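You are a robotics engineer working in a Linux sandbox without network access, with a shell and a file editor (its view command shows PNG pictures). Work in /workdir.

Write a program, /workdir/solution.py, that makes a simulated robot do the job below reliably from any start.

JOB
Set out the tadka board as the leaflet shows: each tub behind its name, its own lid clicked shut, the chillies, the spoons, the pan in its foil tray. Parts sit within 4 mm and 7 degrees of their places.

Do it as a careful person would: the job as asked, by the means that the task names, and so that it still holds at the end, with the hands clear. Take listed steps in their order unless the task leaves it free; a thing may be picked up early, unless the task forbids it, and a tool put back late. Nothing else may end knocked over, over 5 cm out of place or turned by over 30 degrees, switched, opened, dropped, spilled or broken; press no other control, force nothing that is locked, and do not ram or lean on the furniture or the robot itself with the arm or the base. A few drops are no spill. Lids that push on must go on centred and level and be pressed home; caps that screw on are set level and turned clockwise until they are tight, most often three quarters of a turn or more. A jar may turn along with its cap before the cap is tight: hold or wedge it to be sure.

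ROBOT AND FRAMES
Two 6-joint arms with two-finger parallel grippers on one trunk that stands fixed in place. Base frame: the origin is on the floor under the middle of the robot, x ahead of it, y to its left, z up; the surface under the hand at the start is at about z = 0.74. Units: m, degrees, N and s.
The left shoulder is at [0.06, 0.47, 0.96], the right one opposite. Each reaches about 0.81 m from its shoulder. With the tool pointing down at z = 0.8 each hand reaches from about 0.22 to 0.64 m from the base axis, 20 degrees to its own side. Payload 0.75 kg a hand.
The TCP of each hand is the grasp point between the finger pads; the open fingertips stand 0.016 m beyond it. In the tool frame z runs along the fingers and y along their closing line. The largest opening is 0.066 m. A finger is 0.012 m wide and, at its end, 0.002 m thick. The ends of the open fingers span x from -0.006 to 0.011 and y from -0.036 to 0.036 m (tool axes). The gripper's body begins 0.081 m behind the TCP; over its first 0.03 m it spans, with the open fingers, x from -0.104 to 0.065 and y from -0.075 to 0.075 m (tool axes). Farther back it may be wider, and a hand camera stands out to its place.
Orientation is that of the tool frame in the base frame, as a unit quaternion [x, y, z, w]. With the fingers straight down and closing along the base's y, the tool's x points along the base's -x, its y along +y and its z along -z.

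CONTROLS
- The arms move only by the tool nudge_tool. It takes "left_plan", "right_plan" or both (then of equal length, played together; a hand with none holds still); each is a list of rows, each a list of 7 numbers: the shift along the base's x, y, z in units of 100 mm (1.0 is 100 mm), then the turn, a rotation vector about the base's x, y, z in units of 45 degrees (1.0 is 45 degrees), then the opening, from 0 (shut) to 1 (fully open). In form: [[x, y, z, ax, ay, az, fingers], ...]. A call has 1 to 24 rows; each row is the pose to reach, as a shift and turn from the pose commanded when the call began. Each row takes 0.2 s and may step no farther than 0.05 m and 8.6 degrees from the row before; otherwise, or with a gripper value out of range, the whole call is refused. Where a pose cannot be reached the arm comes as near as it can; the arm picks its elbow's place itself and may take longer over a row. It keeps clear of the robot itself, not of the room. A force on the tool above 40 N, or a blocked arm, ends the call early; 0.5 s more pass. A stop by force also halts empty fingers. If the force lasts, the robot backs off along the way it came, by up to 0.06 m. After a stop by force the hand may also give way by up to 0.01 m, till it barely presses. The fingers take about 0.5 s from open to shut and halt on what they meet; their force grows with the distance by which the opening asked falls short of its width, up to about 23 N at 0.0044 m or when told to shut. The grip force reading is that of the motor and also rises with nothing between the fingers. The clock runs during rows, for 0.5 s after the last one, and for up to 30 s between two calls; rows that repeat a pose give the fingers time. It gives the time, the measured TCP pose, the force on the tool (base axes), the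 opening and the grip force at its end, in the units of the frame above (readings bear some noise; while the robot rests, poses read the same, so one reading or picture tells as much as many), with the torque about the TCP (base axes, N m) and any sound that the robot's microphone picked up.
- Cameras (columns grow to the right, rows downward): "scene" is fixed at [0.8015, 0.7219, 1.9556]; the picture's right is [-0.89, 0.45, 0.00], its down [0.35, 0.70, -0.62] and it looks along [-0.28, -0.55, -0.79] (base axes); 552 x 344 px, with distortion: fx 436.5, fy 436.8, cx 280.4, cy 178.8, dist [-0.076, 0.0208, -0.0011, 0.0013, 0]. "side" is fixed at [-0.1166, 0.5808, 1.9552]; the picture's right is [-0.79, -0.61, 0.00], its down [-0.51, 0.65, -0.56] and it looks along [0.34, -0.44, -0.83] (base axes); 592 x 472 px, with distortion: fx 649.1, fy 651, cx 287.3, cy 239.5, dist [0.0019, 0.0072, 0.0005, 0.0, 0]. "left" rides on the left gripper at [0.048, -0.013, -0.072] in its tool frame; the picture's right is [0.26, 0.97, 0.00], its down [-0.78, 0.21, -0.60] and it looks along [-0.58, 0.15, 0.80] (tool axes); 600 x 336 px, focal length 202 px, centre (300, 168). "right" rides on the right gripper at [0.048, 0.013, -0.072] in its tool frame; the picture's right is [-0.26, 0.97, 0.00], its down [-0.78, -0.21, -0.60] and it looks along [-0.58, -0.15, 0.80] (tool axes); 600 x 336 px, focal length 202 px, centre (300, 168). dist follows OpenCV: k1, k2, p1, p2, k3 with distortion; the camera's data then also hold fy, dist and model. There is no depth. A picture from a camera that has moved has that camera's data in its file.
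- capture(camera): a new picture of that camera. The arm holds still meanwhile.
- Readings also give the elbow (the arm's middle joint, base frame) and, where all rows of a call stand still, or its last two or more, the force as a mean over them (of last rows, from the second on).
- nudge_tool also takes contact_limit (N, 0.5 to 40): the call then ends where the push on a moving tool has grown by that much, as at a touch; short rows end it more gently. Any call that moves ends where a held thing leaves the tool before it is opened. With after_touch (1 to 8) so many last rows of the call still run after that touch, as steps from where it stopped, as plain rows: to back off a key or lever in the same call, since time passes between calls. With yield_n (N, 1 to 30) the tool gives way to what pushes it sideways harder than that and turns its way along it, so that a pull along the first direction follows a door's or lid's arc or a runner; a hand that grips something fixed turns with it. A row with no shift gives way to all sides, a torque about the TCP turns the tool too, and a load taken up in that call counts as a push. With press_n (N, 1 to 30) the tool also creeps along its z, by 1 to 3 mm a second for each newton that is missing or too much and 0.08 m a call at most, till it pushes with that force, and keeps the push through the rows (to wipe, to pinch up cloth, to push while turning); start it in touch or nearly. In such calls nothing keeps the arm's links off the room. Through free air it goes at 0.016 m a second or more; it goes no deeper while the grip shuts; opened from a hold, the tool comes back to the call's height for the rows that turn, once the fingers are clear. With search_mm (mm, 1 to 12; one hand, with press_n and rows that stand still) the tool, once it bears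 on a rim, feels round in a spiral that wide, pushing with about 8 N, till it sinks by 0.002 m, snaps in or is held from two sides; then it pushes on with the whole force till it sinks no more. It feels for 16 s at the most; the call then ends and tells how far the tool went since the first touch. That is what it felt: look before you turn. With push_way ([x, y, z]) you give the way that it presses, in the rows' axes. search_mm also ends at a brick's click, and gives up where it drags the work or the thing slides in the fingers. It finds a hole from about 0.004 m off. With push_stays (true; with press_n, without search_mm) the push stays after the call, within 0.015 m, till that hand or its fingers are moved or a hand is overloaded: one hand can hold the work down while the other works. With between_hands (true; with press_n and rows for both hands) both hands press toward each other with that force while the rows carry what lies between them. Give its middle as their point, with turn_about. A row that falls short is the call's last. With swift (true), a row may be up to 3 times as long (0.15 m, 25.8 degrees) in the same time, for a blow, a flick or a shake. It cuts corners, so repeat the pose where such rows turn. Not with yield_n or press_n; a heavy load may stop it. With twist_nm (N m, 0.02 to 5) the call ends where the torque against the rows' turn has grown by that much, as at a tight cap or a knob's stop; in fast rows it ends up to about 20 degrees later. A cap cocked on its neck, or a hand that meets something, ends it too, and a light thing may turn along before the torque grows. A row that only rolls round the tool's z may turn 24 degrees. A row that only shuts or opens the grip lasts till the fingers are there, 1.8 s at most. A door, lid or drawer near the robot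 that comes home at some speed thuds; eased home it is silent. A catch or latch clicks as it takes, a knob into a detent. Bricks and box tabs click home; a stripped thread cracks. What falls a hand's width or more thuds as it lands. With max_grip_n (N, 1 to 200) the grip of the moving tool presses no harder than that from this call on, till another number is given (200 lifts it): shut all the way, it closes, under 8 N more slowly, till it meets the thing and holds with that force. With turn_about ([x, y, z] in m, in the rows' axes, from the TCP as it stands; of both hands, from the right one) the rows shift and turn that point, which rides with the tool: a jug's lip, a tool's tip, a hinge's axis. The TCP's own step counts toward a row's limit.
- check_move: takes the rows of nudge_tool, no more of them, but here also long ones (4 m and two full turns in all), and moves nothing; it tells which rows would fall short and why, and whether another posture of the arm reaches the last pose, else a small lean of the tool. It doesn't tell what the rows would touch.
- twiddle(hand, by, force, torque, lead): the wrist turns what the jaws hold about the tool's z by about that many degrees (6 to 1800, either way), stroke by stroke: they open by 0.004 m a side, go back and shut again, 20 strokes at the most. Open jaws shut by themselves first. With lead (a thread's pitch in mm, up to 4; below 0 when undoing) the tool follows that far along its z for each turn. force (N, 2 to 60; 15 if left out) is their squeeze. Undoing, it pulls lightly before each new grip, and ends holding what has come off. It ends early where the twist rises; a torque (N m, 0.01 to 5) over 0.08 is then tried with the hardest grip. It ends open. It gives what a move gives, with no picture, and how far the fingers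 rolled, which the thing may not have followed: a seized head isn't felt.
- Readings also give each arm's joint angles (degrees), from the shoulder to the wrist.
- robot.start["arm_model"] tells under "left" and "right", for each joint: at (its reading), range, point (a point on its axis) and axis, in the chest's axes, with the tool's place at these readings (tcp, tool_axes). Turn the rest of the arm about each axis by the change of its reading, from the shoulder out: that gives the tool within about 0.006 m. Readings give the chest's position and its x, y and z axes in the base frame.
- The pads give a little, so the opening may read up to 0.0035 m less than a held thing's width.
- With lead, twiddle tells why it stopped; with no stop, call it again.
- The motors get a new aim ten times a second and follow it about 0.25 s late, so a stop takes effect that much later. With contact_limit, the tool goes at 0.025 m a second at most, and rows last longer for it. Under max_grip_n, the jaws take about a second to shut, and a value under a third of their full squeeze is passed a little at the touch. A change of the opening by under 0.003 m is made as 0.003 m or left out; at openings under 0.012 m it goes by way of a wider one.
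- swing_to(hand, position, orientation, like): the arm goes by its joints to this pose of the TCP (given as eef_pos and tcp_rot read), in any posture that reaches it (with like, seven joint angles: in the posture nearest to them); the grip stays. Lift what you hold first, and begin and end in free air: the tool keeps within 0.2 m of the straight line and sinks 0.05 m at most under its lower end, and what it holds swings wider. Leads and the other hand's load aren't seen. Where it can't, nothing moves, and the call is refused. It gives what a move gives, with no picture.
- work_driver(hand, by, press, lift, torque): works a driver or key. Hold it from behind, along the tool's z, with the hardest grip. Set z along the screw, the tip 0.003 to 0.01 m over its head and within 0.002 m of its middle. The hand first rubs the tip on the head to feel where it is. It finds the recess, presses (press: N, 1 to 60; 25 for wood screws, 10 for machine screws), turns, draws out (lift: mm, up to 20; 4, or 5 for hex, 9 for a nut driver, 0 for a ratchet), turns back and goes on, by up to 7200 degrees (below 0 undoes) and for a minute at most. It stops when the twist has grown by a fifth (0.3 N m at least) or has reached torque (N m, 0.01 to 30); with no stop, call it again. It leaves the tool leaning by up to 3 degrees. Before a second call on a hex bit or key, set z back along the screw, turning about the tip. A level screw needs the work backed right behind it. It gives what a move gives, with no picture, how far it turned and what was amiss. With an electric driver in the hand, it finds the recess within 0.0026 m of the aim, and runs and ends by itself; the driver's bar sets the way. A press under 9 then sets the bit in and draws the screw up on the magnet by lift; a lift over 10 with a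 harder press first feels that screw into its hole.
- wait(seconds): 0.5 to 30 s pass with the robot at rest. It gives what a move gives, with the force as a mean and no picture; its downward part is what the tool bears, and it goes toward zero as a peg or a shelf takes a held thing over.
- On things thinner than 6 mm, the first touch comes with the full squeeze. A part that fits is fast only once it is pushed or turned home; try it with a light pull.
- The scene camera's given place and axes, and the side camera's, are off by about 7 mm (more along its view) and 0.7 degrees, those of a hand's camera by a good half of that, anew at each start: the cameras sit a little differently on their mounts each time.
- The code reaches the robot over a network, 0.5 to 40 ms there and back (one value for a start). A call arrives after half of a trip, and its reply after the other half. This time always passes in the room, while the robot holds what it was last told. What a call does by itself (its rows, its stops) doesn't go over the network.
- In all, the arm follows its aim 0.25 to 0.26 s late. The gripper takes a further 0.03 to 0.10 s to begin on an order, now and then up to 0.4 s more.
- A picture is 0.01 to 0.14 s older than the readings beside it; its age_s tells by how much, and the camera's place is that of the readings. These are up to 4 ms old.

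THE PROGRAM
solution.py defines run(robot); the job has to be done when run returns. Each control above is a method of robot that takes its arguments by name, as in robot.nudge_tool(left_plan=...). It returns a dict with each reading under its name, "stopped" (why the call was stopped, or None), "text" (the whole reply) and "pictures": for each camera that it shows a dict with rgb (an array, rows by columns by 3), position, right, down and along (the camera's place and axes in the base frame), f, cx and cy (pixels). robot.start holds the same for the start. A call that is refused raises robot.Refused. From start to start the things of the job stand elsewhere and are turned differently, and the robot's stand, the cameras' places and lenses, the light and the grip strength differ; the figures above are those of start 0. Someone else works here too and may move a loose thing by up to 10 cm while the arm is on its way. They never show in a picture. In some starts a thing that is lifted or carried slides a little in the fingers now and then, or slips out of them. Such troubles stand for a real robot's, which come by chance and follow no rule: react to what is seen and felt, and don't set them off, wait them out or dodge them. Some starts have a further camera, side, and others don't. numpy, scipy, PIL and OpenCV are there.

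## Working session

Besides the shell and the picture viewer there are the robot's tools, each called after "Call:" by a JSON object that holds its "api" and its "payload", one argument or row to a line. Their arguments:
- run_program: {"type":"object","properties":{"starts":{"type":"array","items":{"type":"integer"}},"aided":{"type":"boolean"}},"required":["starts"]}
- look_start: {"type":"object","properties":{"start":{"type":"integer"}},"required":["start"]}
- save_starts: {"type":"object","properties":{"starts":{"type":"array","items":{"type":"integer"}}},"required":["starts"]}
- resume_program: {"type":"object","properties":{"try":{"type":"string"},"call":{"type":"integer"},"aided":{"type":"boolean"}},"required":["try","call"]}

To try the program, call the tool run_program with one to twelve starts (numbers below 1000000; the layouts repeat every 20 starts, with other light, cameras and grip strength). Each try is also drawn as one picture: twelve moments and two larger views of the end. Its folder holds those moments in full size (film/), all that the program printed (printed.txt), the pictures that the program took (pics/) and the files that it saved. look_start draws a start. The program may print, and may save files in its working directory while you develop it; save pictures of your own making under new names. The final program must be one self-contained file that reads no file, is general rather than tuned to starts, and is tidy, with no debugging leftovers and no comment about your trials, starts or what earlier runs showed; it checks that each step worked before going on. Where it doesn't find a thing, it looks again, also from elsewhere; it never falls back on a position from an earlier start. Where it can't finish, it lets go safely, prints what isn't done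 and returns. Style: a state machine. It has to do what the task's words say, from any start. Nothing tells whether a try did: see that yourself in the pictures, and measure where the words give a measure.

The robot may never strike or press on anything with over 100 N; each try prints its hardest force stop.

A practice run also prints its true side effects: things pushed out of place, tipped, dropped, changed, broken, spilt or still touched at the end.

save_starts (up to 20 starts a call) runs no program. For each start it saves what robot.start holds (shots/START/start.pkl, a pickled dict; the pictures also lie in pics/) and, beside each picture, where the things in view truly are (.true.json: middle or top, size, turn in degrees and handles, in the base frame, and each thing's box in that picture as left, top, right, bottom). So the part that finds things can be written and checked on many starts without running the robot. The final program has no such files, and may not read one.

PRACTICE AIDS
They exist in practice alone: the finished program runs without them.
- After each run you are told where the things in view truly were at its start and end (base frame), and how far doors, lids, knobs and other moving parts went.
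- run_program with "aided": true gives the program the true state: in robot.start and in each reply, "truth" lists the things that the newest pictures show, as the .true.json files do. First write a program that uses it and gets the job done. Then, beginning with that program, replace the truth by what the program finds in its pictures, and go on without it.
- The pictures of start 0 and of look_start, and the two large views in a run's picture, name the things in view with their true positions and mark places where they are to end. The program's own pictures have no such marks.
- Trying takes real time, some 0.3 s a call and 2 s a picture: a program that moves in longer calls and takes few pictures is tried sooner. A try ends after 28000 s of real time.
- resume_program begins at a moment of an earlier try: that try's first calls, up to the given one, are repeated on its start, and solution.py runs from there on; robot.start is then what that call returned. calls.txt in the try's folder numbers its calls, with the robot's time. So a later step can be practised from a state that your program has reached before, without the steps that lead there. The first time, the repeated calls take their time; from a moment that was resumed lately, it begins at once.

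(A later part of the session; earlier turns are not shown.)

```bash
cd /workdir/dev; grep -n "def tool_at" -A8 util.py; grep -n "def snap" -A8 util.py; cat > fo20.py <<'E'
from util import *
import sys
run=os.path.basename(glob.glob(f'../runs/{sys.argv[1]}*')[0]); R,L,F=rec(run); B=None
a0,a1=int(sys.argv[2]),int(sys.argv[3])
for k,(n,a,r) in enumerate(L):
    B=truth_of(r,'board') or B; t=truth_of(r,'foil')
    if a0<=k<=a1 and n=='nudge_tool':
        h='left' if 'left_plan' in a else 'right'
        e=[x for x in R if x['call']<=k and x['hand']==h and 'tool' in x][-1]
        rd=[x[2] for x in L[:e['call']+1] if h+'_eef_pos' in x[2]][-1]
        corr=e['tool']@inverse(read_tool(h,rd)); T=inverse(e['board'])@corr@read_tool(h,r)
        tip=apply(T,FINGERTIP)/MM-[-73,-60,-13]
        c=None if not t else (apply(inverse(e['board']),t['centre'])/MM-[-73,-60,0])
        near=unit(tip*(1,1,0)); tg=np.cross(UP,near)
        print(k,'tip r %.1f az %.1f z %.1f'%(norm(tip[:2]),math.atan2(tip[1],tip[0])/DEG,tip[2]),'tilt %.1f'%(math.asin(abs(T[:3,1]@near)/(T[:3,1]@near)*-T[2,1])/DEG),'w',r[h+'_gripper_width']*1000,r[h+'_grip_force'],'| foil r %.1f t %.1f z %.0f'%(c@near,c@tg,c[2]),'tilt',t['tilt'],(r['stopped'] or '')[:10])
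E
python3 fo20.py 033 16 48
```

```text
160:def tool_at(cal,h,r):
161-    a=Arm.__new__(Arm); a.hand=h; a.sounds=[]; a.read(r); return cal.tool(h,a.q)
162-def truth_of(r,name):
163-    return next((t for t in r.get('truth') or [] if name in t['name']),None)
148:def snap(run,k):
149-    import io,zlib,lib
150-    S=pickle.load(open(f'/workdir/runs/{run}/snap.pkl','rb')); s=S[k]
151-    U=type('U',(pickle.Unpickler,),{'persistent_load':lambda s,p: None if p=='@robot' else p[1] if isinstance(p,tuple) else getattr(lib,p)})
152-    j=Job.__new__(Job); j.__dict__.update(U(io.BytesIO(zlib.decompress(s[3]))).load()); return j
153-def unroll(v,place,k=2,kz=3,gamma=.7,span=110):
154-    a=np.arange(-span*k,span*k)/k*DEG-math.pi/2; z=np.arange(44*kz,8*kz,-1)/kz*MM
155-    P=apply(place,20.75*MM*bearings(a)[None]+z[:,None,None]*UP); im=v.sample(v.rgb,v.project(P),cv2.INTER_CUBIC,cv2.BORDER_CONSTANT)
156-    ok=((v.eye-P)*(bearings(a)@place[:3,:3].T)[None]).sum(-1)>0; im=im*(ok&v.shows(v.project(P)))[...,None]
16 tip r 325.5 az 153.4 z 9.3 tilt -0.2 w 2.7 2.8 | foil r 383.2 t 13.2 z -4 tilt 0 stopped in
17 tip r 324.0 az 154.2 z 24.8 tilt -0.1 w 3.0 3.4 | foil r 382.6 t 12.2 z 10 tilt 2 
18 tip r 58.9 az -67.8 z 30.0 tilt 6.0 w 3.0 3.0 | foil r -1.5 t -0.9 z 31 tilt 3 
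20 tip r 56.8 az -58.2 z 31.1 tilt 5.9 w 3.0 3.2 | foil r -1.9 t 0.8 z 22 tilt 3 
21 tip r 56.5 az -57.7 z 30.5 tilt 6.0 w 3.0 3.3 | foil r -1.9 t 0.8 z 21 tilt 3 
22 tip r 55.6 az -57.5 z 20.4 tilt 6.1 w 3.0 3.3 | foil r -1.9 t 0.8 z 11 tilt 3 
23 tip r 60.1 az -56.5 z 19.9 tilt 5.1 w 2.7 2.5 | foil r 1.2 t 0.0 z 13 tilt 5 
24 tip r 60.0 az -59.8 z 19.8 tilt 3.8 w 2.7 2.6 | foil r 1.7 t 1.0 z 11 tilt 4 
25 tip r 60.5 az -52.1 z 20.7 tilt 3.6 w 2.7 2.5 | foil r 2.0 t -0.7 z 12 tilt 3 
26 tip r 61.1 az -59.8 z 20.6 tilt 2.9 w 2.7 2.6 | foil r 3.4 t -0.1 z 13 tilt 3 
27 tip r 62.6 az -52.6 z 21.2 tilt 1.8 w 2.7 2.2 | foil r 3.6 t -1.9 z 13 tilt 1 
28 tip r 62.5 az -59.4 z 19.6 tilt 0.8 w 2.7 2.6 | foil r 4.3 t -0.6 z 12 tilt 1 
29 tip r 62.9 az -52.2 z 18.5 tilt -0.3 w 2.7 3.1 | foil r 3.6 t -1.9 z 11 tilt 2 
30 tip r 63.0 az -52.9 z 18.6 tilt -0.5 w 2.7 2.5 | foil r 4.2 t -1.1 z 11 tilt 2 stopped in
31 tip r 54.5 az -59.3 z 27.2 tilt 5.9 w 3.0 3.3 | foil r -3.6 t -4.0 z 25 tilt 4 
33 tip r 57.0 az -55.6 z 31.9 tilt 6.1 w 3.0 3.5 | foil r -1.6 t -0.5 z 30 tilt 4 
34 tip r 57.5 az -54.7 z 31.8 tilt 6.0 w 3.0 3.2 | foil r -1.1 t 0.4 z 29 tilt 4 
35 tip r 57.5 az -55.2 z 31.2 tilt 6.0 w 3.0 3.1 | foil r -1.6 t -0.4 z 28 tilt 4 
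36 tip r 57.1 az -57.5 z 17.3 tilt 6.1 w 3.0 3.6 | foil r -1.3 t -1.9 z 15 tilt 4 
37 tip r 63.5 az -57.6 z 17.2 tilt 4.9 w 2.7 2.0 | foil r 5.4 t -2.6 z 16 tilt 5 
38 tip r 65.3 az -59.1 z 18.1 tilt 4.3 w 2.7 2.9 | foil r 7.1 t -3.5 z 16 tilt 3 stopped in
39 tip r 64.0 az -52.7 z 17.8 tilt 3.8 w 2.7 2.6 | foil r 5.1 t -3.1 z 15 tilt 2 
40 tip r 63.7 az -59.7 z 17.3 tilt 2.9 w 2.7 3.1 | foil r 5.1 t -1.0 z 14 tilt 2 
41 tip r 62.9 az -52.0 z 16.9 tilt 1.8 w 2.7 2.2 | foil r 3.5 t -1.9 z 13 tilt 1 
42 tip r 62.5 az -59.4 z 16.7 tilt 0.9 w 2.7 2.6 | foil r 4.2 t -0.6 z 12 tilt 1 
43 tip r 62.4 az -51.0 z 16.7 tilt -0.1 w 2.7 2.5 | foil r 2.6 t 0.1 z 11 tilt 1 
44 tip r 62.1 az -54.6 z 16.3 tilt -0.3 w 2.7 3.0 | foil r 2.5 t 0.3 z 10 tilt 1 
45 tip r 56.8 az -55.8 z 29.0 tilt 6.0 w 3.0 3.2 | foil r -1.6 t -0.5 z 27 tilt 4 
47 tip r 56.2 az -60.5 z 26.9 tilt 6.0 w 3.0 3.4 | foil r -2.8 t -4.5 z 25 tilt 4 
48 tip r 56.5 az -56.7 z 31.6 tilt 5.9 w 3.0 3.2 | foil r -2.2 t -1.3 z 30 tilt 4 
```

```bash
cd /workdir/dev; cat > e1.py <<'E'
from ed import sub
s=open('../src/26_things.py').read()
a=s.index('        """It fits tightly: the held edge'); b=s.index('    def sits(self, board, strict):\n        """It can jam')
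sub('26_',s[a:b],'''        """It fits tightly. The held edge dips in and is drawn to the wall; then it is eased up again,
        with a twist to and fro, till the tray is so nearly level that the far edge drops in."""
        near = unit(grip * (1, 1, 0))
        stages = [(self.dipped(near, 8, -5, height), NO_PUSH) for height in (19, 7, 1)]
        for k, (tilt, height) in enumerate(((7, 1), (6, 2.5), (5, 4), (4, 5), (3, 5.5), (2, 5.5), (1, 4), (0, 2))):
            side = (-1) ** k
            stages.append((pose(rotation=rot_z(side * 3 * DEG)) @ self.dipped(near, tilt, 0.5, height),
                           0.6 * near + 0.3 * side * np.cross(UP, near)))
        return stages + [(pose(self.drop * UP), NO_PUSH)]

''')
sub('26_','''    grasps = [Grasp(spun(grasp.tool, turn * DEG, np.zeros(3)), grasp.cost) for turn in ALL_ROUND
              for grasp in pinches((60, 0, 13), (-90, 90)) + pinches((60, 0, 18.5), (-90, 90), cost=0.7)]
    girth, gape, drop = 2.8 * MM, 24 * MM, 3.5 * MM
''','''    grasps = [Grasp(spun(grasp.tool, turn * DEG, np.zeros(3)), grasp.cost)
              for turn in ALL_ROUND for grasp in pinches((60.5, 0, 16.5), (-90, 90), best_lean=25)]
    girth, gape, drop = 2.8 * MM, 24 * MM, 0.0
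''')
E
python3 e1.py; cd ..; sed -i 's/for i in range(2):/for i in range(3 if _N[0]==0 else 1):/; s/_N\[0\]<4/_N[0]<3/' exp/x2.py; python3 dev/build.py dev/trace.py exp/res.py exp/x2.py && python3 -c "import solution"
```

```text
(no output)
```

Call:
{"api": "resume_program", "payload": {
  "try": "015_start41",
  "call": 215,
  "aided": true
}}

```text
start 41: the program ran to its end; ended at 621 s after 207 calls; force stops 0; side effects: none; picture: runs/034_start41/film.png
truly, at the start (base frame, m): tadka board middle [0.483, 0.03, 0.771], turned -87.0 degrees; ghee tub middle [0.607, -0.195, 0.773], turned -90.0 degrees; hing tub middle [0.527, -0.195, 0.773], turned -90.0 degrees; cumin tub middle [0.607, -0.355, 0.773], turned -90.0 degrees; mustard tub middle [0.527, -0.275, 0.773], turned -90.0 degrees; garlic tub middle [0.539, -0.364, 0.773], turned 158.0 degrees; turmeric tub middle [0.596, -0.288, 0.773], turned 118.0 degrees; large ghee spoon middle [0.609, 0.313, 0.818], turned -92.0 degrees; medium cumin spoon middle [0.61, 0.417, 0.811], turned -92.0 degrees; small hing spoon middle [0.606, 0.366, 0.806], turned -92.0 degrees; foil drip tray middle [0.505, 0.426, 0.762], turned -92.0 degrees; black tadka pan middle [0.377, 0.386, 0.77], turned -84.0 degrees; whole chilli middle [0.433, 0.294, 0.755], turned -101.0 degrees; whole chilli middle [0.485, 0.291, 0.755], turned -92.0 degrees; whole chilli middle [0.538, 0.289, 0.755], turned -83.0 degrees; yellow lid middle [0.367, -0.275, 0.755], turned 90.0 degrees
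truly, at the end (base frame, m): tadka board middle [0.404, 0.0, 0.771], turned -88.0 degrees; ghee tub middle [0.607, -0.195, 0.773], turned -90.0 degrees; hing tub middle [0.527, -0.195, 0.773], turned -90.0 degrees; cumin tub middle [0.418, -0.037, 0.776], turned -93.0 degrees; mustard tub middle [0.527, -0.275, 0.773], turned -90.0 degrees; garlic tub middle [0.539, -0.364, 0.773], turned 157.0 degrees; turmeric tub middle [0.613, -0.263, 0.773], turned 119.0 degrees; large ghee spoon middle [0.609, 0.313, 0.818], turned -92.0 degrees; medium cumin spoon middle [0.61, 0.417, 0.811], turned -92.0 degrees; small hing spoon middle [0.605, 0.366, 0.806], turned -92.0 degrees; foil drip tray middle [0.342, 0.069, 0.772], turned -93.0 degrees; black tadka pan middle [0.377, 0.386, 0.77], turned -84.0 degrees; whole chilli middle [0.455, 0.033, 0.774], turned 2.0 degrees; whole chilli middle [0.485, 0.291, 0.755], turned -92.0 degrees; whole chilli middle [0.538, 0.289, 0.755], turned -83.0 degrees; yellow lid middle [0.367, -0.275, 0.755], turned 90.0 degrees
```

```bash
cd /workdir/dev; ./lg.sh 034 | grep -v "refit\|lower\|EVENT"; sed -i "s/print(k,'tip r %.1f az %.1f z %.1f'/if tip[2]<30 and norm(tip[:2])<80: print(k,'%.1f %.0f %.1f'/; s/'tilt %.1f'%/'T%.0f'%/; s/'w',r\[h+'_gripper_width'\]\*1000,/round(r[h+'_gripper_width']*1000,1),/; s/'| foil r %.1f t %.1f z %.0f'/'| %.1f %.1f %.0f'/; s/'tilt',t\['tilt'\],(r\['stopped'\] or '')\[:10\]/'t%d'%t['tilt'],(r['stopped'] or '')[:1]/" fo20.py; python3 fo20.py 034 16 90
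```

```text
22 56.7 -57 22.8 T8 2.7 3.7 | -1.0 0.3 14 t6 
23 57.0 -57 16.6 T8 2.7 3.1 | -1.0 0.3 10 t7 s
24 59.1 -54 14.6 T7 2.7 3.3 | 1.0 1.4 8 t8 
25 58.8 -60 14.5 T6 2.7 3.0 | 0.3 0.6 6 t7 
26 58.8 -60 14.7 T6 2.7 3.3 | 0.3 0.6 6 t7 s
27 59.1 -61 16.4 T4 2.7 3.2 | 0.3 0.6 7 t6 
28 59.2 -55 17.9 T3 3.0 4.1 | 0.4 0.6 7 t6 
29 59.2 -61 17.6 T2 2.7 3.8 | 0.8 1.5 5 t6 
30 59.4 -55 17.2 T1 3.0 4.0 | 1.0 1.4 6 t6 
31 59.3 -58 15.9 T-0 3.0 4.3 | 1.7 0.9 5 t6 
32 59.1 -57 14.1 T0 3.0 4.4 | 0.9 1.4 6 t6 
33 56.6 -58 29.3 T8 2.7 3.2 | -1.0 0.3 24 t8 s
39 58.8 -56 21.5 T8 2.7 3.3 | 1.5 2.2 16 t9 
40 58.7 -55 15.9 T8 2.7 3.1 | 1.5 2.2 10 t9 
41 59.7 -55 16.0 T7 2.7 3.5 | 1.5 2.2 10 t9 s
42 59.6 -60 14.2 T6 2.7 2.7 | 1.7 0.9 8 t8 
43 59.6 -59 13.9 T6 2.7 2.6 | 1.2 0.1 7 t8 s
44 60.0 -60 15.7 T4 2.7 3.0 | 1.2 0.1 7 t5 
45 60.0 -55 17.1 T3 2.7 3.3 | 1.0 1.4 8 t5 
46 59.8 -59 16.7 T2 2.7 2.9 | 0.3 0.6 6 t5 
47 59.8 -59 16.7 T2 2.7 3.2 | 0.3 0.6 5 t5 s
48 59.7 -58 17.8 T0 2.7 3.6 | 0.9 1.4 5 t6 s
49 60.1 -55 13.5 T-0 3.3 4.8 | 1.8 0.8 7 t7 
50 59.0 -58 29.4 T8 2.7 3.4 | 0.7 -0.8 24 t8 
52 57.1 -61 29.6 T8 2.7 3.4 | -0.2 -3.8 24 t8 
55 55.9 -58 22.1 T8 2.7 3.1 | -1.9 -0.5 17 t9 
56 55.9 -58 16.0 T8 2.7 3.4 | -1.9 -0.5 11 t9 
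57 59.8 -55 15.1 T7 2.7 3.1 | 1.5 0.9 10 t9 
58 59.7 -54 14.9 T7 2.7 3.6 | 1.5 0.9 10 t8 s
59 59.7 -55 15.5 T5 2.7 3.3 | 1.5 0.9 8 t7 
60 60.1 -62 17.1 T4 2.7 3.6 | 0.9 0.2 8 t7 
61 60.1 -56 18.4 T3 2.7 3.4 | 1.5 0.9 8 t5 
62 59.9 -58 17.3 T3 2.7 3.3 | 1.4 1.0 8 t6 s
63 60.8 -53 20.4 T1 2.7 3.6 | 1.3 2.3 8 t5 
64 60.8 -53 20.4 T1 2.7 2.7 | 1.3 2.3 8 t5 s
65 59.8 -56 16.0 T-0 3.0 4.4 | 0.6 1.5 6 t7 
71 56.9 -58 17.3 T8 2.7 3.7 | -1.3 2.7 12 t8 
72 56.6 -58 11.7 T8 2.7 3.6 | -0.5 2.2 8 t9 
73 59.1 -57 11.6 T7 2.7 3.1 | 1.2 1.1 7 t8 s
74 59.4 -62 13.8 T6 2.7 3.2 | 1.1 1.2 8 t7 
75 59.3 -62 13.9 T6 2.7 3.4 | 1.1 1.2 8 t7 s
76 59.8 -62 15.6 T4 2.7 3.3 | 1.1 1.2 8 t4 
77 59.6 -61 15.9 T3 2.7 3.0 | 1.2 1.1 7 t4 s
78 60.0 -60 18.0 T2 2.7 3.6 | 1.2 1.1 8 t3 
79 60.1 -59 17.7 T1 2.7 2.7 | 1.2 1.1 8 t4 s
80 59.6 -60 16.1 T1 2.7 3.0 | 1.2 1.1 6 t5 s
81 59.3 -56 13.3 T-0 3.0 3.4 | 0.4 1.6 5 t6 
82 53.8 -56 13.1 T0 23.4 0.1 | 4.0 1.5 6 t6 
```

```bash
cd /workdir/dev; cat > fo21.py <<'E'
from util import *
import sys
for rn in sys.argv[1:]:
    run=os.path.basename(glob.glob(f'../runs/{rn}*')[0]); L=pickle.load(open(f'../runs/{run}/log.pkl','rb')); B=None; out=''; last=None; inside=False
    for k,(n,a,r) in enumerate(L):
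        B=truth_of(r,'board') or B; t=truth_of(r,'foil')
        if n=='nudge_tool' and t and B:
            c=apply(inverse(board_truth([B])),t['centre'])/MM-[-73,-60,0]
            now=c[2]<11.5 and norm(c[:2])<12
            if now:
                key=f"{(t['turn']-B['turn'])%60:.0f}:{c[2]:.0f}" if 'turn' in t else str(t)
                if not inside: out+=f'\n{rn} {k}'
                if key!=last: out+=' '+key
                last=key
            inside=now
    print(out[:2500])
E
python3 - <<'E'
import pickle
L=pickle.load(open('/workdir/runs/034_start41/log.pkl','rb'))
print([t for t in L[30][2]['truth'] if 'foil' in t['name']])
E
```

```text
[{'name': 'foil drip tray', 'centre': [0.348, 0.073, 0.772], 'size': [0.122, 0.122, 0.027], 'yaw': 178.0, 'tilt': 6, 'foot_top_z': [0.749, 0.794]}]
```

```bash
cd /workdir/dev; sed -i "s/t\['turn'\]-B\['turn'\]/t['yaw']-B['yaw']/; s/if 'turn' in t else str(t)//" fo21.py; python3 fo21.py 021 025 031 032 034 | grep -v '^$' | cut -c1-200 | head -48
```

```text
021 26 28:9 28:6 29:7 28:5 27:4 27:3 27:4
025 18 27:7 28:5 33:6 23:4 31:3 23:4 24:3 22:3 20:1 19:1 19:0 21:10
025 51 6:9 6:8 5:3 5:0 11:0 6:0 12:0 11:0 9:0 4:0 5:1
025 79 6:9 7:9 7:8 10:9
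025 124 41:11 42:8 41:6 44:5 36:3 43:3 36:2 35:3 33:3 33:2
025 164 18:10 17:5 24:1 14:3 25:0 14:1 18:0 18:-1 17:-1
025 195 15:11
025 197 13:8 13:7 20:3 8:1 17:1 7:0 9:-1 14:0 15:0 17:0
025 231 5:9 4:7 11:6 0:1 11:2 0:0 3:0 4:-1 4:0
025 263 7:6 7:1 12:1 0:0 13:1 1:0 7:-1 7:0 5:0
025 296 2:7 2:2 8:2 57:0 7:1 57:0 0:0 1:0 59:0
025 330 46:9 46:7 52:6 36:4 51:0 36:4 44:0 45:0 47:0
025 363 48:9 47:3 53:0 42:1 54:0 43:0 47:0 48:0
025 397 48:8 49:7 55:8 41:4
025 402 42:2 50:0 50:2
025 439 41:6 40:1
025 446 49:0
031 31 27:8 27:6 31:6 21:8 32:9 29:9
031 89 27:7 27:5 32:7 24:6 33:7 24:6 26:4 25:6 24:7 22:6 21:6 20:6 21:6 20:6
031 136 5:6 5:1 6:1 1:0 6:0 58:0 1:-1 1:0 1:-1 1:0 1:-1 1:3 2:2
032 34 11:10 7:8 17:8 8:7 7:6 15:6 7:6 15:5 12:6 12:7 12:6 12:7 12:6 12:7 12:8 12:7 13:7 12:7 11:7 11:8 12:7 11:8
032 96 11:11 11:7 11:6 12:6
032 131 23:10 31:10 23:8 30:8 23:5 30:6 23:5 31:6 27:5 26:6 25:6 27:6
032 187 32:7 24:9 32:6 27:8 29:6 30:7 29:7 29:6 28:7 27:6 27:7
032 235 41:11 37:10 46:8 37:7 44:5 37:6 37:5 37:6 38:5 40:6 41:7 40:6 41:7 42:8 42:7
032 279 22:9 31:8 23:6 31:6 23:6 31:6 28:6 27:7 27:6 27:7 27:6 28:8 28:7 28:8 28:7 27:8 27:6 27:8 27:6 27:8
032 323 23:10 21:6 30:5 23:6 24:5 23:6 31:6 27:5 27:6 27:7 28:7 29:8 28:8 27:8 27:7 27:8 28:8 26:8
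032 372 7:9 14:9 8:7 15:6 8:7 14:6 11:7 10:6 10:7 11:6
032 417 26:8 26:5 22:5 31:4 27:4 31:4 24:3 30:2 31:2 28:1 29:1 31:1 33:1 35:1 37:3 38:3 38:-1 39:8 28:-1 28:-2 26:-1 27:1 26:1 26:-1 27:-1 26:-1
034 23 27:10 29:8 24:6 23:7 28:7 24:5 28:6 25:5 26:6
034 40 27:10 28:10 24:8 25:7 24:7 29:8 24:6 24:5 26:7
034 56 26:11 28:10 28:8 23:8 28:8 27:8 30:8 27:6
034 72 26:8 28:7 23:8 23:7 24:8 25:8 24:6 26:5 24:6 23:6 25:10 26:8 26:7 27:7 26:8
034 114 42:8 44:7 39:6 44:8 38:7 44:7 39:6 43:6 40:6 42:7 41:11 40:11 39:6 40:7 42:7 37:7 43:7 38:8 44:8 39:6 42:6 39:6 42:7 42:6 43:8 43:6 43:7 43:6 44:7 44:6 44:7 44:6 44:7
034 175 57:9 59:8 54:7 58:8 54:9 59:9 54:8 58:8 54:5 55:5
034 190 55:8 59:9 58:8 58:7 54:7 58:6 54:5 58:5 55:5 56:6 55:6
```

```bash
cd /workdir/dev; cat > fo22.py <<'E'
from util import *
import sys
D=[]
for rn in '017 019 020 021 022 024 031 032 033 034'.split():
    try: run=os.path.basename(glob.glob(f'../runs/{rn}*')[0]); R,L,F=rec(run)
    except Exception as e: continue
    last=None
    for e in R:
        if 'places' not in e or e['held'] is not None: continue
        P=e['places'].get('foil tray')
        if P is None: continue
        t=B=None
        for n,a,r in L[:e['call']+1]: t=truth_of(r,'foil') or t; B=truth_of(r,'board') or B
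        if not t or not B: continue
        M=inverse(e['board'])@P
        if norm(M[:2,3]/MM-[-73,-60])>8 or not 3.5<tilt_of(M)/DEG<9 or abs(tilt_of(M)/DEG-t['tilt'])>1.5: continue
        low=math.atan2(M[1,2],M[0,2])/DEG; al=(t['yaw']-yaw_of(e['board'])/DEG)%20
        if last is None or abs(wrap((low-last[0])*DEG))>25*DEG or abs(al-last[1])>1.6: D.append((round(al,1),round(low),t['tilt'],rn)); 
        last=(low,al)
for d in sorted(D): print(d[:3],d[3],'high%180+9a',round((d[1]+9*d[0])%180),end=' | ')
E
python3 fo22.py
```

```text
(0.7, -104, 6) 024 high%180+9a 82 | (1.6, 52, 7) 033 high%180+9a 66 | (2.8, -179, 7) 034 high%180+9a 26 | (5.6, 180, 7) 032 high%180+9a 50 | (6.8, 90, 4) 032 high%180+9a 151 | (8.6, -178, 7) 032 high%180+9a 79 | (8.7, 70, 5) 019 high%180+9a 148 | (11.6, 1, 7) 032 high%180+9a 105 | (15.7, -66, 5) 017 high%180+9a 75 | (19.8, 1, 7) 032 high%180+9a 179 | 
```

```bash
cd /workdir/dev; grep -n "^def " util.py | cut -c1-150; python3 - <<'E'
from util import *
R,L,F=rec('032_start41')
for i,e in enumerate(R[:20]): print(i,e['call'],e['held'] is not None,(e['tool'][:3,3]/MM).round(),end='; ')
E
```

```text
6:def shot(s): return pickle.load(open(f'/workdir/shots/{s}/start.pkl','rb'))
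7:def shot_truth(s): return json.load(open(f'/workdir/shots/{s}/pics/000_scene.true.json'))['things']
8:def cam_pose(c): return pose(c['position'],Rotation.from_matrix(np.array([c['right'],c['down'],c['along']]).T).as_matrix())
9:def read_pose(h,r): return pose(r[h+'_eef_pos'],Rotation.from_quat(r[h+'_tcp_rot']).as_matrix())
10:def board_truth(t):
12:def captures(run):
21:def save(n,im): cv2.imwrite(f'/workdir/view/{n}.png',np.ascontiguousarray(np.clip(im,0,255).astype(np.uint8)[...,::-1]))
22:def canvas(view,k=1.5,gamma=1.0):
24:def dots(im,uv,k=1.5,col=(0,255,0),r=1):
26:def text(im,t,y=14): cv2.putText(im,t,(3,y),0,.45,(0,0,0),3); cv2.putText(im,t,(3,y),0,.45,(255,255,0),1)
27:def sheet(n,ims,cols):
32:def readq(h,r):
35:def plot(series,w=300,h=200,title='',ylim=None,marks=True):
45:def load_cal(run):
48:def refine_shape(items,x0,sd,reaches=(8,6,4,3,2,1.5),thr=.04,quiet=False):
65:def views(run,tag=None):
71:def upright(im): return np.ascontiguousarray(im[::-1,::-1])
72:def closeup(v,p,size,px=400,gamma=.8,up=UP):
79:def planeview(v,T,x0,x1,y0,y1,k=4,gamma=.8,grid=10):
91:def make(name):
98:def truth_pose(t):
104:def overlay(v,th,place,size,px=300,solids=()):
111:def fit_shape(items,x0,sd,reaches=(6,4,3,2,1.5),thr=.04):
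131:def seen_as(v,shape,place): return (v,shape(apply(inverse(place),v.eye)).placed(place))
132:def near_views(V,p,d,n=9): return sorted([v for v in V if v.shows(v.project(p)) and norm(v.eye-p)<d],key=lambda v:norm(v.eye-p))[:n]
133:def pics(run,ns,name='p',cols=3,k=1.0,gamma=.8,crop=None):
141:def rec(run):
145:def vw(run,n,cal=None):
148:def snap(run,k):
153:def unroll(v,place,k=2,kz=3,gamma=.7,span=110):
160:def tool_at(cal,h,r):
162:def truth_of(r,name):
0 2 False [471. 469. 862.]; 1 4 False [462. 388. 860.]; 2 6 False [482. 367. 826.]; 3 29 True [299.  40. 830.]; 4 32 True [298.  41. 818.]; 5 47 False [298.  55. 829.]; 6 49 False [357. 129. 863.]; 7 51 False [292.  85. 860.]; 8 53 False [354. 129. 868.]; 9 55 False [290.  83. 868.]; 10 57 False [290.  90. 837.]; 11 82 True [288.  85. 832.]; 12 85 True [290.  82. 823.]; 13 100 False [293.  92. 840.]; 14 102 False [357. 129. 870.]; 15 104 False [291.  82. 867.]; 16 106 False [356. 129. 868.]; 17 108 False [289.  82. 869.]; 18 111 False [370. 122. 842.]; 19 124 True [298.  40. 830.]; 
```

```bash
cd /workdir/dev; sed -n 72,90p util.py; python3 - <<'E'
from util import *
R,L,F=rec('032_start41')
ims=[]
for n in (5,7):
    v=vw('032_start41',n); im=canvas(v,2.0,.8); ims.append(upright(im))
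sheet('p',ims,1)
E
```

```text
def closeup(v,p,size,px=400,gamma=.8,up=UP):
    """a virtual camera aimed at p; returns the picture and a function that projects into it"""
    p=np.array(p,float); z=unit(p-v.eye); x=unit(np.cross(z,up)); y=np.cross(z,x); f=px*norm(p-v.eye)/size; R=np.array([x,y,z]).T
    g=(np.stack(np.meshgrid(np.arange(px),np.arange(px)),-1)-px/2)/f; P=v.eye+np.concatenate([g,np.ones((px,px,1))],-1)@R.T
    im=(255*(v.sample(v.rgb,v.project(P),cv2.INTER_CUBIC,cv2.BORDER_CONSTANT).clip(0,255)/255)**gamma).astype(np.uint8)
    def proj(Q): l=(np.asarray(Q)-v.eye)@R; return l[...,:2]/l[...,2:]*f+px/2
    return im,proj
def planeview(v,T,x0,x1,y0,y1,k=4,gamma=.8,grid=10):
    """the picture laid on the xy plane of T (mm), y up"""
    X,Y=np.meshgrid(np.arange(x0*k,x1*k)/k,np.arange(y1*k,y0*k,-1)/k); P=apply(T,np.stack([X,Y,0*X],-1)*MM)
    im=(255*(np.clip(v.sample(v.rgb,v.project(P),cv2.INTER_CUBIC,cv2.BORDER_CONSTANT),0,255)/255)**gamma).astype(np.uint8)
    if grid:
        o=im.copy()
        for t in range(-400,400,grid):
            c=(255,0,0) if t%50==0 else (0,200,0); cv2.line(o,(int((t-x0)*k),0),(int((t-x0)*k),9999),c); cv2.line(o,(0,int((y1-t)*k)),(9999,int((y1-t)*k)),c)
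        im=cv2.addWeighted(im,.75,o,.25,0)
        for t in range(-400,400,50): cv2.putText(im,str(t),(int((t-x0)*k),12),0,.4,(0,0,255)); cv2.putText(im,str(t),(2,int((y1-t)*k)),0,.4,(0,0,255))
    return im
COL=dict(ghee='yellow',hing='green',cumin='red',mustard='black',garlic='white',turmeric='blue')
```

View /workdir/view/p.png

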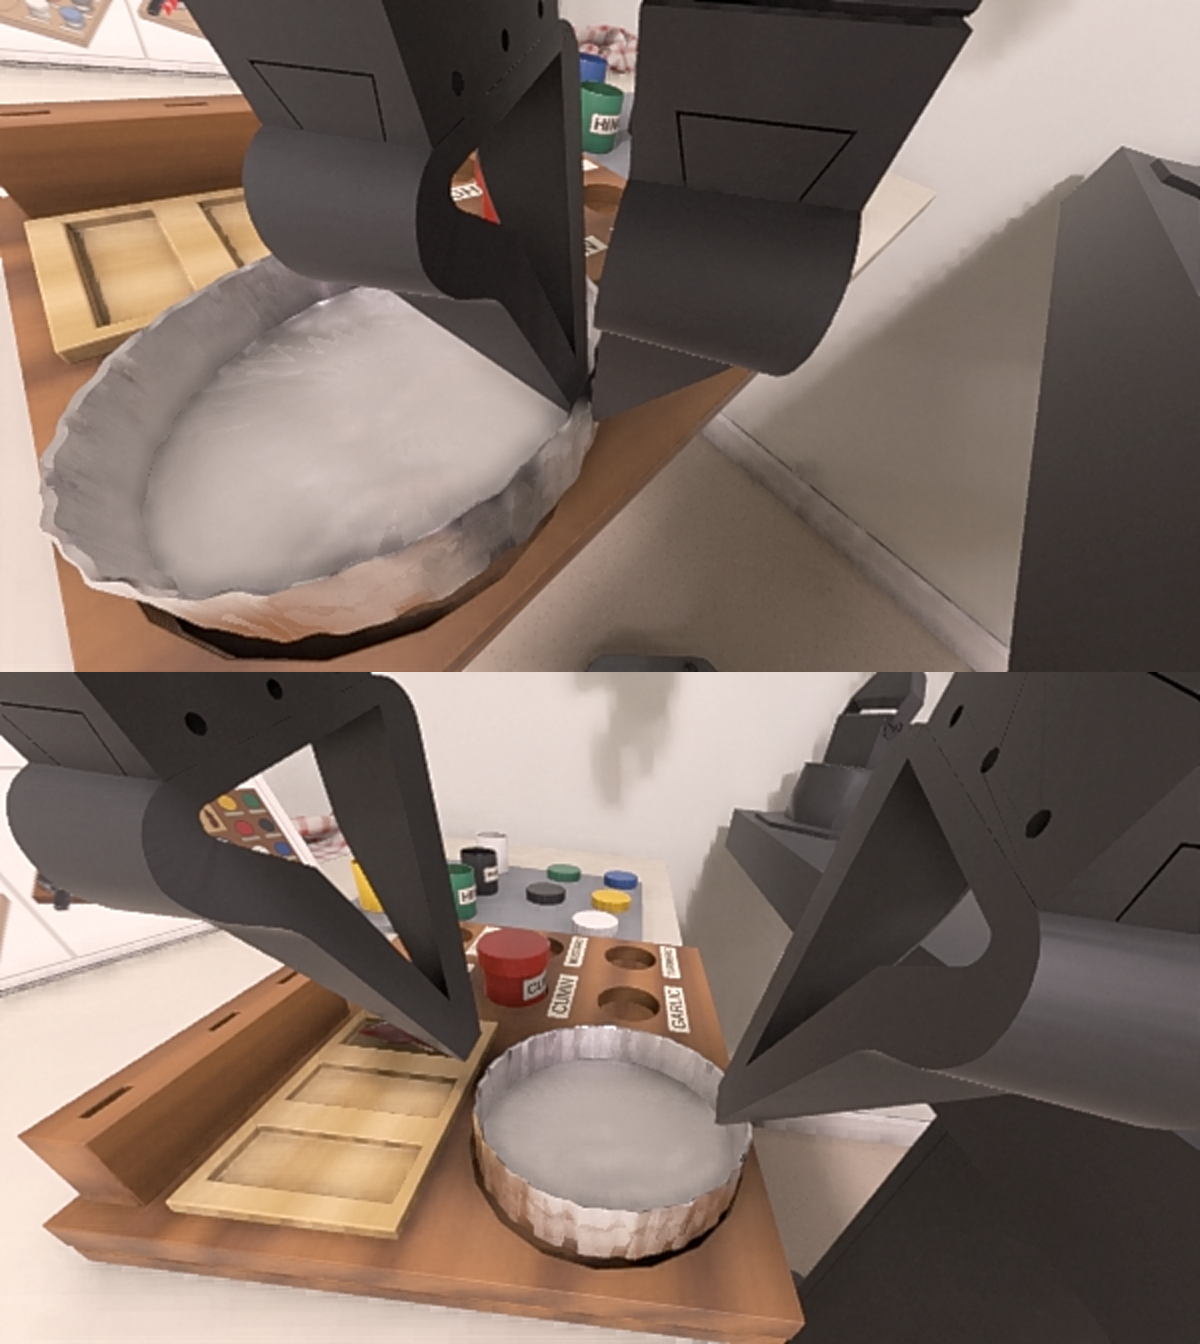

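```bash
cd /workdir/dev; cat >> fo22.py <<'E'
print()
for rn in '032 033 034'.split():
    run=os.path.basename(glob.glob(f'../runs/{rn}*')[0]); R,L,F=rec(run); last=None
    for e in R:
        if 'places' not in e or e['held'] is not None: continue
        P=e['places'].get('foil tray'); t=None
        for n,a,r in L[:e['call']+1]: t=truth_of(r,'foil') or t
        if P is None or not t or t['tilt']<4: continue
        M=inverse(e['board'])@P
        if tilt_of(M)<3*DEG: continue
        low=math.atan2(M[1,2],M[0,2])/DEG; al=t['yaw']-yaw_of(e['board'])/DEG; a=(low-al)*DEG; tt=tilt_of(M)
        s=f"low {low:.0f} t {tt/DEG:.1f}/{t['tilt']} al {al%180:.0f} H pred {2*(13.5+61*math.sin(t['tilt']*DEG)*(abs(math.cos(a))+abs(math.sin(a)))):.0f} true {np.ptp(t['foot_top_z'])/MM:.0f} xy {(M[:2,3]/MM-[-73,-60]).round(1)} z {M[2,3]/MM+13:.1f}"
        if s[:8]!=last: print(rn,s)
        last=s[:8]
E
python3 fo22.py | tail -n +2
```

```text
032 low -5 t 4.4/7 al 132 H pred 48 true 47 xy [-0.3 -1.2] z 4.6
032 low 1 t 6.2/7 al 132 H pred 48 true 46 xy [ 0.1 -1. ] z 5.2
032 low 4 t 6.5/7 al 132 H pred 48 true 46 xy [-0.4 -0.9] z 5.9
032 low 180 t 6.5/7 al 86 H pred 43 true 42 xy [ 4.7 -1.9] z 6.2
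032 low -178 t 6.5/7 al 89 H pred 43 true 44 xy [ 4.9 -1.5] z 6.1
032 low -165 t 7.0/7 al 89 H pred 45 true 44 xy [5.2 0. ] z 6.0
032 low 1 t 6.3/7 al 40 H pred 48 true 46 xy [ 0.3 -0.6] z 5.0
032 low 90 t 3.6/4 al 87 H pred 36 true 37 xy [ 1.6 -2.3] z 7.1
032 low -14 t 3.1/7 al 87 H pred 44 true 43 xy [-0.6  0.7] z 3.3
032 low 45 t 3.5/7 al 130 H pred 43 true 45 xy [-1.4 -2.3] z 3.6
033 low 52 t 6.1/7 al 42 H pred 44 true 43 xy [-1.3 -3.7] z 5.3
034 low -179 t 6.0/7 al 83 H pred 44 true 43 xy [ 5.2 -1.2] z 6.1
034 low -116 t 3.8/7 al 42 H pred 46 true 47 xy [3.5 2.8] z 5.7
```

```bash
cd /workdir/dev; python3 fo20.py 032 33 46; echo; python3 fo20.py 032 233 246; echo;  python3 fo20.py 032 415 428
```

```text
34 55.2 -58 29.3 T-6 3.0 3.1 | -2.7 0.2 10 t8 
35 55.9 -64 26.0 T-5 3.0 3.0 | -1.3 -1.9 8 t8 
36 55.6 -52 25.1 T-4 3.0 2.7 | -2.0 1.3 8 t7 
37 57.1 -64 20.6 T-3 2.7 2.4 | -1.3 -1.9 7 t7 
38 56.3 -63 20.9 T-2 2.7 2.2 | -1.4 -1.9 7 t7 s
39 56.9 -62 16.2 T-1 2.7 2.4 | -1.3 0.4 6 t6 
40 56.6 -53 14.1 T0 2.7 1.8 | -1.3 0.6 6 t6 
41 56.4 -64 12.6 T0 2.7 2.9 | -1.3 0.4 6 t6 
42 55.9 -54 12.2 T1 2.7 2.6 | -2.1 1.2 5 t6 
43 55.8 -59 12.0 T0 2.7 3.0 | -1.3 0.5 6 t6 
44 50.0 -58 12.3 T0 23.7 0.0 | 0.1 0.8 6 t7 

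237 56.5 -62 28.9 T-5 2.7 2.7 | -1.2 -2.3 10 t6 
238 56.1 -51 26.1 T-3 2.7 3.8 | -1.8 -0.6 8 t5 
239 57.2 -64 22.8 T-3 2.7 3.4 | -0.8 -3.7 7 t7 s
240 56.5 -53 20.1 T-1 2.7 2.8 | -0.4 -0.5 5 t6 
241 57.2 -63 17.5 T-1 2.7 3.5 | -0.3 -0.6 6 t6 
242 57.2 -62 16.6 T-0 2.7 3.1 | -0.3 -0.6 5 t6 s
243 57.1 -63 15.4 T0 2.7 2.6 | -0.3 -0.6 6 t6 s
244 56.7 -62 14.2 T1 2.7 2.7 | -0.3 -0.6 5 t6 s
245 56.5 -60 15.0 T1 2.7 3.3 | -0.3 -0.6 6 t6 
246 56.8 -60 15.1 T1 23.7 0.1 | -0.3 -0.6 6 t7 

418 56.9 -56 25.4 T-6 2.7 2.8 | 0.5 0.7 5 t6 
419 57.0 -62 23.2 T-5 2.7 2.9 | 0.4 0.7 5 t5 
420 57.1 -52 19.8 T-4 2.7 2.7 | -0.2 1.2 4 t5 
421 57.6 -56 17.9 T-3 2.7 3.2 | 0.5 0.6 4 t5 s
422 56.9 -51 16.0 T-2 2.7 2.8 | -0.2 1.2 4 t4 
423 57.1 -62 13.2 T-1 2.7 2.8 | 0.4 0.7 3 t4 
424 56.8 -52 10.3 T1 2.7 2.6 | -0.3 1.2 2 t2 
425 56.8 -53 10.3 T1 2.7 2.7 | -0.3 1.2 2 t2 s
426 57.0 -53 10.6 T0 2.7 2.4 | -0.3 1.2 2 t2 
427 57.0 -57 9.5 T0 2.7 3.2 | -0.4 1.2 1 t1 
428 47.4 -57 9.5 T0 23.4 0.1 | 0.5 0.7 1 t0 
```

```bash
cd /workdir/dev; cat > e1.py <<'E'
from ed import sub
s=open('../src/26_things.py').read()
a=s.index('        """It fits tightly. The held edge'); b=s.index('    def sits(self, board, strict):\n        """It can jam')
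sub('26_',s[a:b],'''        """It fits tightly: its far edge goes in first and is kept to the wall, while the rest is twisted down."""
        away = -unit(grip * (1, 1, 0))
        stages = [(self.dipped(away, 7, -4, height), NO_PUSH) for height in (22, 5)]
        for k, height in enumerate(np.linspace(18, 3, 11)):
            sloped = self.dipped(away, max(0.0, height - 5) / 2.1, 0.5, min(5.0, height))
            stages.append((pose(rotation=rot_z((-1) ** k * 10 * DEG)) @ sloped, 0.5 * away))
        return stages + [(pose(self.drop * UP), NO_PUSH)]

''')
s=open('../src/60_job.py').read()
a=s.index('        for tool, push in zip(tools[1:], pushes[1:]):'); b=s.index('        return arm.tool[2, 3] - tools[-1][2, 3]')
sub('60_',s[a:b],'''        sunk = 0.0
        for tool, push in zip(tools[1:], pushes[1:]):
            for _ in range(4):
                with contextlib.suppress(Slip):
                    arm.move(raised(tool, sunk), stride=0.007, free=False, push=push)
                    break
                sunk = 0.0
            if not self.holds():
                return 0.0
            over = arm.tool[2, 3] - tool[2, 3]
            if over > 8 * MM:
                break
            sunk = max(0.0, sunk - 0.7 * over)
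''')
E
python3 e1.py; cd ..; cat > exp/x2.py <<'E'
_K=[0]; _OFF=[(0,0),(1.5,0),(-1.5,0),(0,1.5),(0,-1.5)]
def _tr(s):
    for n,k,r in s.robot.log[::-1]:
        for t in r.get('truth') or []:
            if 'foil' in t['name']: return (apply(inverse(s.scene.board.place),t['centre'])[:3]/MM-[-73,-60,0]).round(1),t['tilt']
_sd=Job.set_down
def _set_down(s):
    arm=s.transfer.arm; T=s.transfer.target
    if s.transfer.target is s.transfer.origin:
        _w=Foil.way_in; Foil.way_in=Part.way_in; r=_sd(s); Foil.way_in=_w; return r
    z0=None
    while _K[0]<_MAX:
        n=np.array(_OFF[_K[0]%5])*MM; s.transfer.target=T@pose(rotation=rot_z((_K[0]*7%20-10)*DEG)); _K[0]+=1
        arm.settle(s.above(n)); z=_tr(s)[0][2]-(arm.tool[2,3]-s.above(n)[2,3])/MM
        if z0 is None: z0=z
        if abs(z-z0)>4.5: _K[0]-=1; break
        s.held=inverse(arm.tool)@raised(arm.tool@s.held,(z-z0)*MM); arm.settle(s.above(n))
        k=len(s.robot.log); s.lower(n); _log('  TRIAL',_K[0],k,n/MM,f'dz {z-z0:.1f}',_tr(s))
        for _ in range(3):
            with contextlib.suppress(Slip): arm.move(s.above(n),stride=.008,free=False); break
        if not s.holds(): raise Setback('slipped')
    if _K[0]>=_MAX: s.transfer.target=T; return _sd(s)
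    s.transfer.target=s.transfer.origin; return State.CARRY
_MAX=8
Job.set_down=_set_down
_ck=Job.check
def _check(s):
    r=_ck(s); part=s.part; _log('  RESULT',_tr(s),r.name,part.done)
    s.tries[part]=0; s.tries[part,State.PLAN]=0; part.done=False
    return State.CHOOSE if _K[0]<_MAX else State.END
Job.check=_check
Job.open_parts=lambda s: [s.scene.foil] if s.tries[State.RECOVER]<8 and s.scene.foil.place is not None else []
Job.inspect=lambda s: State.END
Job.bring_board=lambda s: (s.tries.update({State.BRING_BOARD:9}),State.CHOOSE)[1]

def run(robot,_r=run):
    import builtins; p=builtins.print
    globals()['print']=lambda *a,**k: None
    _r(robot)
E
python3 dev/build.py dev/trace.py exp/res.py exp/x2.py && python3 -c "import solution"
```

```text
(no output)
```

Call:
{"api": "resume_program", "payload": {
  "try": "015_start41",
  "call": 215,
  "aided": true
}}

```text
start 41: the program ran to its end; ended at 988 s after 379 calls; force stops 0; side effects: none; picture: runs/035_start41/film.png
truly, at the start (base frame, m): tadka board middle [0.483, 0.03, 0.771], turned -87.0 degrees; ghee tub middle [0.607, -0.195, 0.773], turned -90.0 degrees; hing tub middle [0.527, -0.195, 0.773], turned -90.0 degrees; cumin tub middle [0.607, -0.355, 0.773], turned -90.0 degrees; mustard tub middle [0.527, -0.275, 0.773], turned -90.0 degrees; garlic tub middle [0.539, -0.364, 0.773], turned 158.0 degrees; turmeric tub middle [0.596, -0.288, 0.773], turned 118.0 degrees; large ghee spoon middle [0.609, 0.313, 0.818], turned -92.0 degrees; medium cumin spoon middle [0.61, 0.417, 0.811], turned -92.0 degrees; small hing spoon middle [0.606, 0.366, 0.806], turned -92.0 degrees; foil drip tray middle [0.505, 0.426, 0.762], turned -92.0 degrees; black tadka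 pan middle [0.377, 0.386, 0.77], turned -84.0 degrees; whole chilli middle [0.433, 0.294, 0.755], turned -101.0 degrees; whole chilli middle [0.485, 0.291, 0.755], turned -92.0 degrees; whole chilli middle [0.538, 0.289, 0.755], turned -83.0 degrees; yellow lid middle [0.367, -0.275, 0.755], turned 90.0 degrees
truly, at the end (base frame, m): tadka board middle [0.414, 0.008, 0.771], turned -91.0 degrees; ghee tub middle [0.607, -0.195, 0.773], turned -90.0 degrees; hing tub middle [0.527, -0.195, 0.773], turned -90.0 degrees; cumin tub middle [0.427, -0.03, 0.776], turned -96.0 degrees; mustard tub middle [0.527, -0.275, 0.773], turned -90.0 degrees; garlic tub middle [0.539, -0.364, 0.773], turned 157.0 degrees; turmeric tub middle [0.613, -0.263, 0.773], turned 119.0 degrees; large ghee spoon middle [0.609, 0.313, 0.818], turned -92.0 degrees; medium cumin spoon middle [0.61, 0.417, 0.811], turned -92.0 degrees; small hing spoon middle [0.605, 0.366, 0.806], turned -92.0 degrees; foil drip tray middle [0.355, 0.08, 0.772], turned -137.0 degrees; black tadka pan middle [0.377, 0.386, 0.77], turned -84.0 degrees; whole chilli middle [0.467, 0.038, 0.774], turned -1.0 degrees; whole chilli middle [0.485, 0.291, 0.755], turned -92.0 degrees; whole chilli middle [0.538, 0.289, 0.755], turned -83.0 degrees; yellow lid middle [0.367, -0.275, 0.755], turned 90.0 degrees
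```

```bash
cd /workdir/dev; grep "TRIAL\|RESULT\|!!\|nip" ../runs/035*/log.txt | cut -c1-100; grep -c EVENT ../runs/035*/log.txt; sed -i "s/'t%d'%t\['tilt'\],/'t%d'%t['tilt'],'y%d'%((t['yaw']-yaw_of(e['board'])\/DEG)%60),/" fo20.py; python3 fo20.py 035 20 62
```

```text
0
27 64.0 -74 26.9 T-7 2.7 3.5 | 4.2 0.5 10 t8 y16 
28 57.2 -64 23.9 T-6 2.7 3.5 | -1.6 -0.8 8 t8 y27 
29 61.1 -85 23.6 T-6 2.7 3.5 | 0.7 -2.5 7 t8 y6 
30 57.3 -65 22.0 T-5 2.7 3.4 | -1.5 -0.8 7 t7 y26 
31 60.7 -84 20.8 T-4 2.7 3.5 | -0.2 -1.4 6 t7 y6 
32 57.8 -65 18.2 T-3 2.7 3.2 | -1.1 0.1 6 t6 y26 
33 60.3 -83 17.7 T-3 2.7 3.2 | -0.1 -0.4 5 t6 y6 
34 58.0 -65 15.7 T-1 2.7 2.9 | -0.2 -0.3 5 t6 y26 
35 58.5 -65 15.7 T-2 2.7 3.0 | -0.2 -0.3 5 t6 y25 s
36 60.2 -84 11.7 T-1 2.7 3.2 | -1.1 -0.3 5 t6 y6 
37 59.8 -84 11.7 T-1 2.7 3.0 | -1.1 -0.3 5 t6 y7 s
38 58.1 -66 8.7 T-1 2.7 3.3 | -1.1 0.1 6 t6 y25 
39 60.0 -86 8.8 T0 2.7 3.5 | -1.1 -0.3 6 t6 y6 
40 60.0 -86 8.9 T-0 2.7 2.8 | -1.1 -0.3 6 t6 y6 s
41 57.6 -66 6.3 T0 2.7 2.9 | -1.5 -0.8 6 t6 y26 
42 57.7 -66 6.1 T-0 2.7 2.7 | -1.5 -0.8 6 t6 y26 s
43 58.7 -75 3.8 T0 2.7 3.4 | -1.1 -0.1 6 t6 y17 
```

```bash
cd /workdir/dev; sed -i 's/if tip\[2\]<30 and norm(tip\[:2\])<80:/if tip[2]<float((sys.argv+[30])[4]) and norm(tip[:2])<float((sys.argv+[0,80,80])[5]):/' fo20.py; python3 fo20.py 035 8 27 100 1000; python3 fo21.py 035 | cut -c1-220; sed -i "s/^def _log(\*a): print(/import builtins\ndef _log(*a): builtins.print(/" trace.py
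```

```text
8 352.3 147 12.3 T-0 24.0 0.0 | 380.8 55.6 -4 t0 y57 
9 353.1 147 11.7 T0 12.0 0.0 | 380.7 56.5 -4 t0 y57 
10 353.9 147 11.8 T0 4.2 0.6 | 379.6 54.6 -4 t0 y57 
11 354.3 147 11.9 T-0 11.1 0.1 | 379.6 54.6 -4 t0 y57 
12 353.8 147 11.9 T0 4.5 0.0 | 379.5 54.9 -4 t0 y57 
13 353.3 147 11.9 T0 10.5 0.0 | 379.5 55.0 -4 t0 y57 
14 353.7 147 12.0 T0 3.0 0.5 | 379.5 54.7 -3 t0 y57 
15 355.1 147 12.0 T0 9.9 0.0 | 379.4 55.4 -4 t0 y57 
16 354.8 147 11.9 T0 2.7 2.5 | 380.0 54.8 -4 t0 y56 s
17 354.1 147 11.7 T0 7.2 0.0 | 379.9 55.1 -4 t0 y56 
18 355.7 147 12.1 T0 2.7 0.2 | 379.9 55.1 -4 t0 y56 
19 355.0 147 12.0 T0 11.7 0.1 | 379.9 55.1 -4 t0 y56 
20 354.7 147 12.0 T0 2.7 2.8 | 379.1 54.5 -4 t0 y56 
21 351.7 148 29.6 T-0 2.7 2.8 | 378.0 53.7 13 t1 y56 
22 63.5 -65 51.2 T-7 2.7 3.9 | 4.3 -0.2 35 t8 y26 
23 64.7 -71 42.6 T-7 2.7 3.4 | 5.2 3.1 25 t9 y15 
24 65.8 -74 40.4 T-7 2.7 4.0 | 6.2 -0.1 23 t9 y15 
25 63.8 -74 42.0 T-7 2.7 3.4 | 4.2 0.4 25 t9 y15 
26 63.8 -73 43.0 T-7 2.7 3.1 | 3.6 1.6 26 t9 y16 
27 64.0 -74 26.9 T-7 2.7 3.5 | 4.2 0.5 10 t8 y16 

035 27 17:10 28:8 7:7 27:7 7:6 27:6 7:5 27:5 26:5 7:5 8:5 26:6 7:6 27:6 18:6
035 91 54:11 55:10 3:9 44:8 44:9 3:7 4:7 43:7 3:7 52:6 44:5 3:6 44:7 49:6 3:5 1:5 44:5 3:6 56:6
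035 173 59:11 9:9 50:9 9:9 50:7 9:7 50:7 9:6 50:6 9:5 8:6 51:6 9:6 2:5
035 243 11:11 10:11 53:8 12:8 8:7 53:7 12:8 54:7 12:7 54:6 13:6 53:6 12:6 11:6 9:6 5:5
035 268 20:11 1:10 20:9 0:8 20:8 0:7 20:7 1:6 20:6 1:5 16:6 12:6
035 292 7:8 26:9 20:8 19:7 10:7 8:7 27:7 8:8 27:7 8:6 27:6 9:6 26:5 27:6 19:6
035 316 54:11 14:8 54:7 14:7 55:7 14:7 54:7 14:6 13:6 56:5 13:6 7:5
035 339 20:9 1:8 21:9 2:8 21:8 2:7 21:6 2:5 3:6 19:5 2:6 18:6 13:6
035 358 11:10 21:10 2:8 21:9 2:7 2:6 21:6 2:6 21:6 2:5 20:6 3:6 19:5 14:6 13:6 14:6
```

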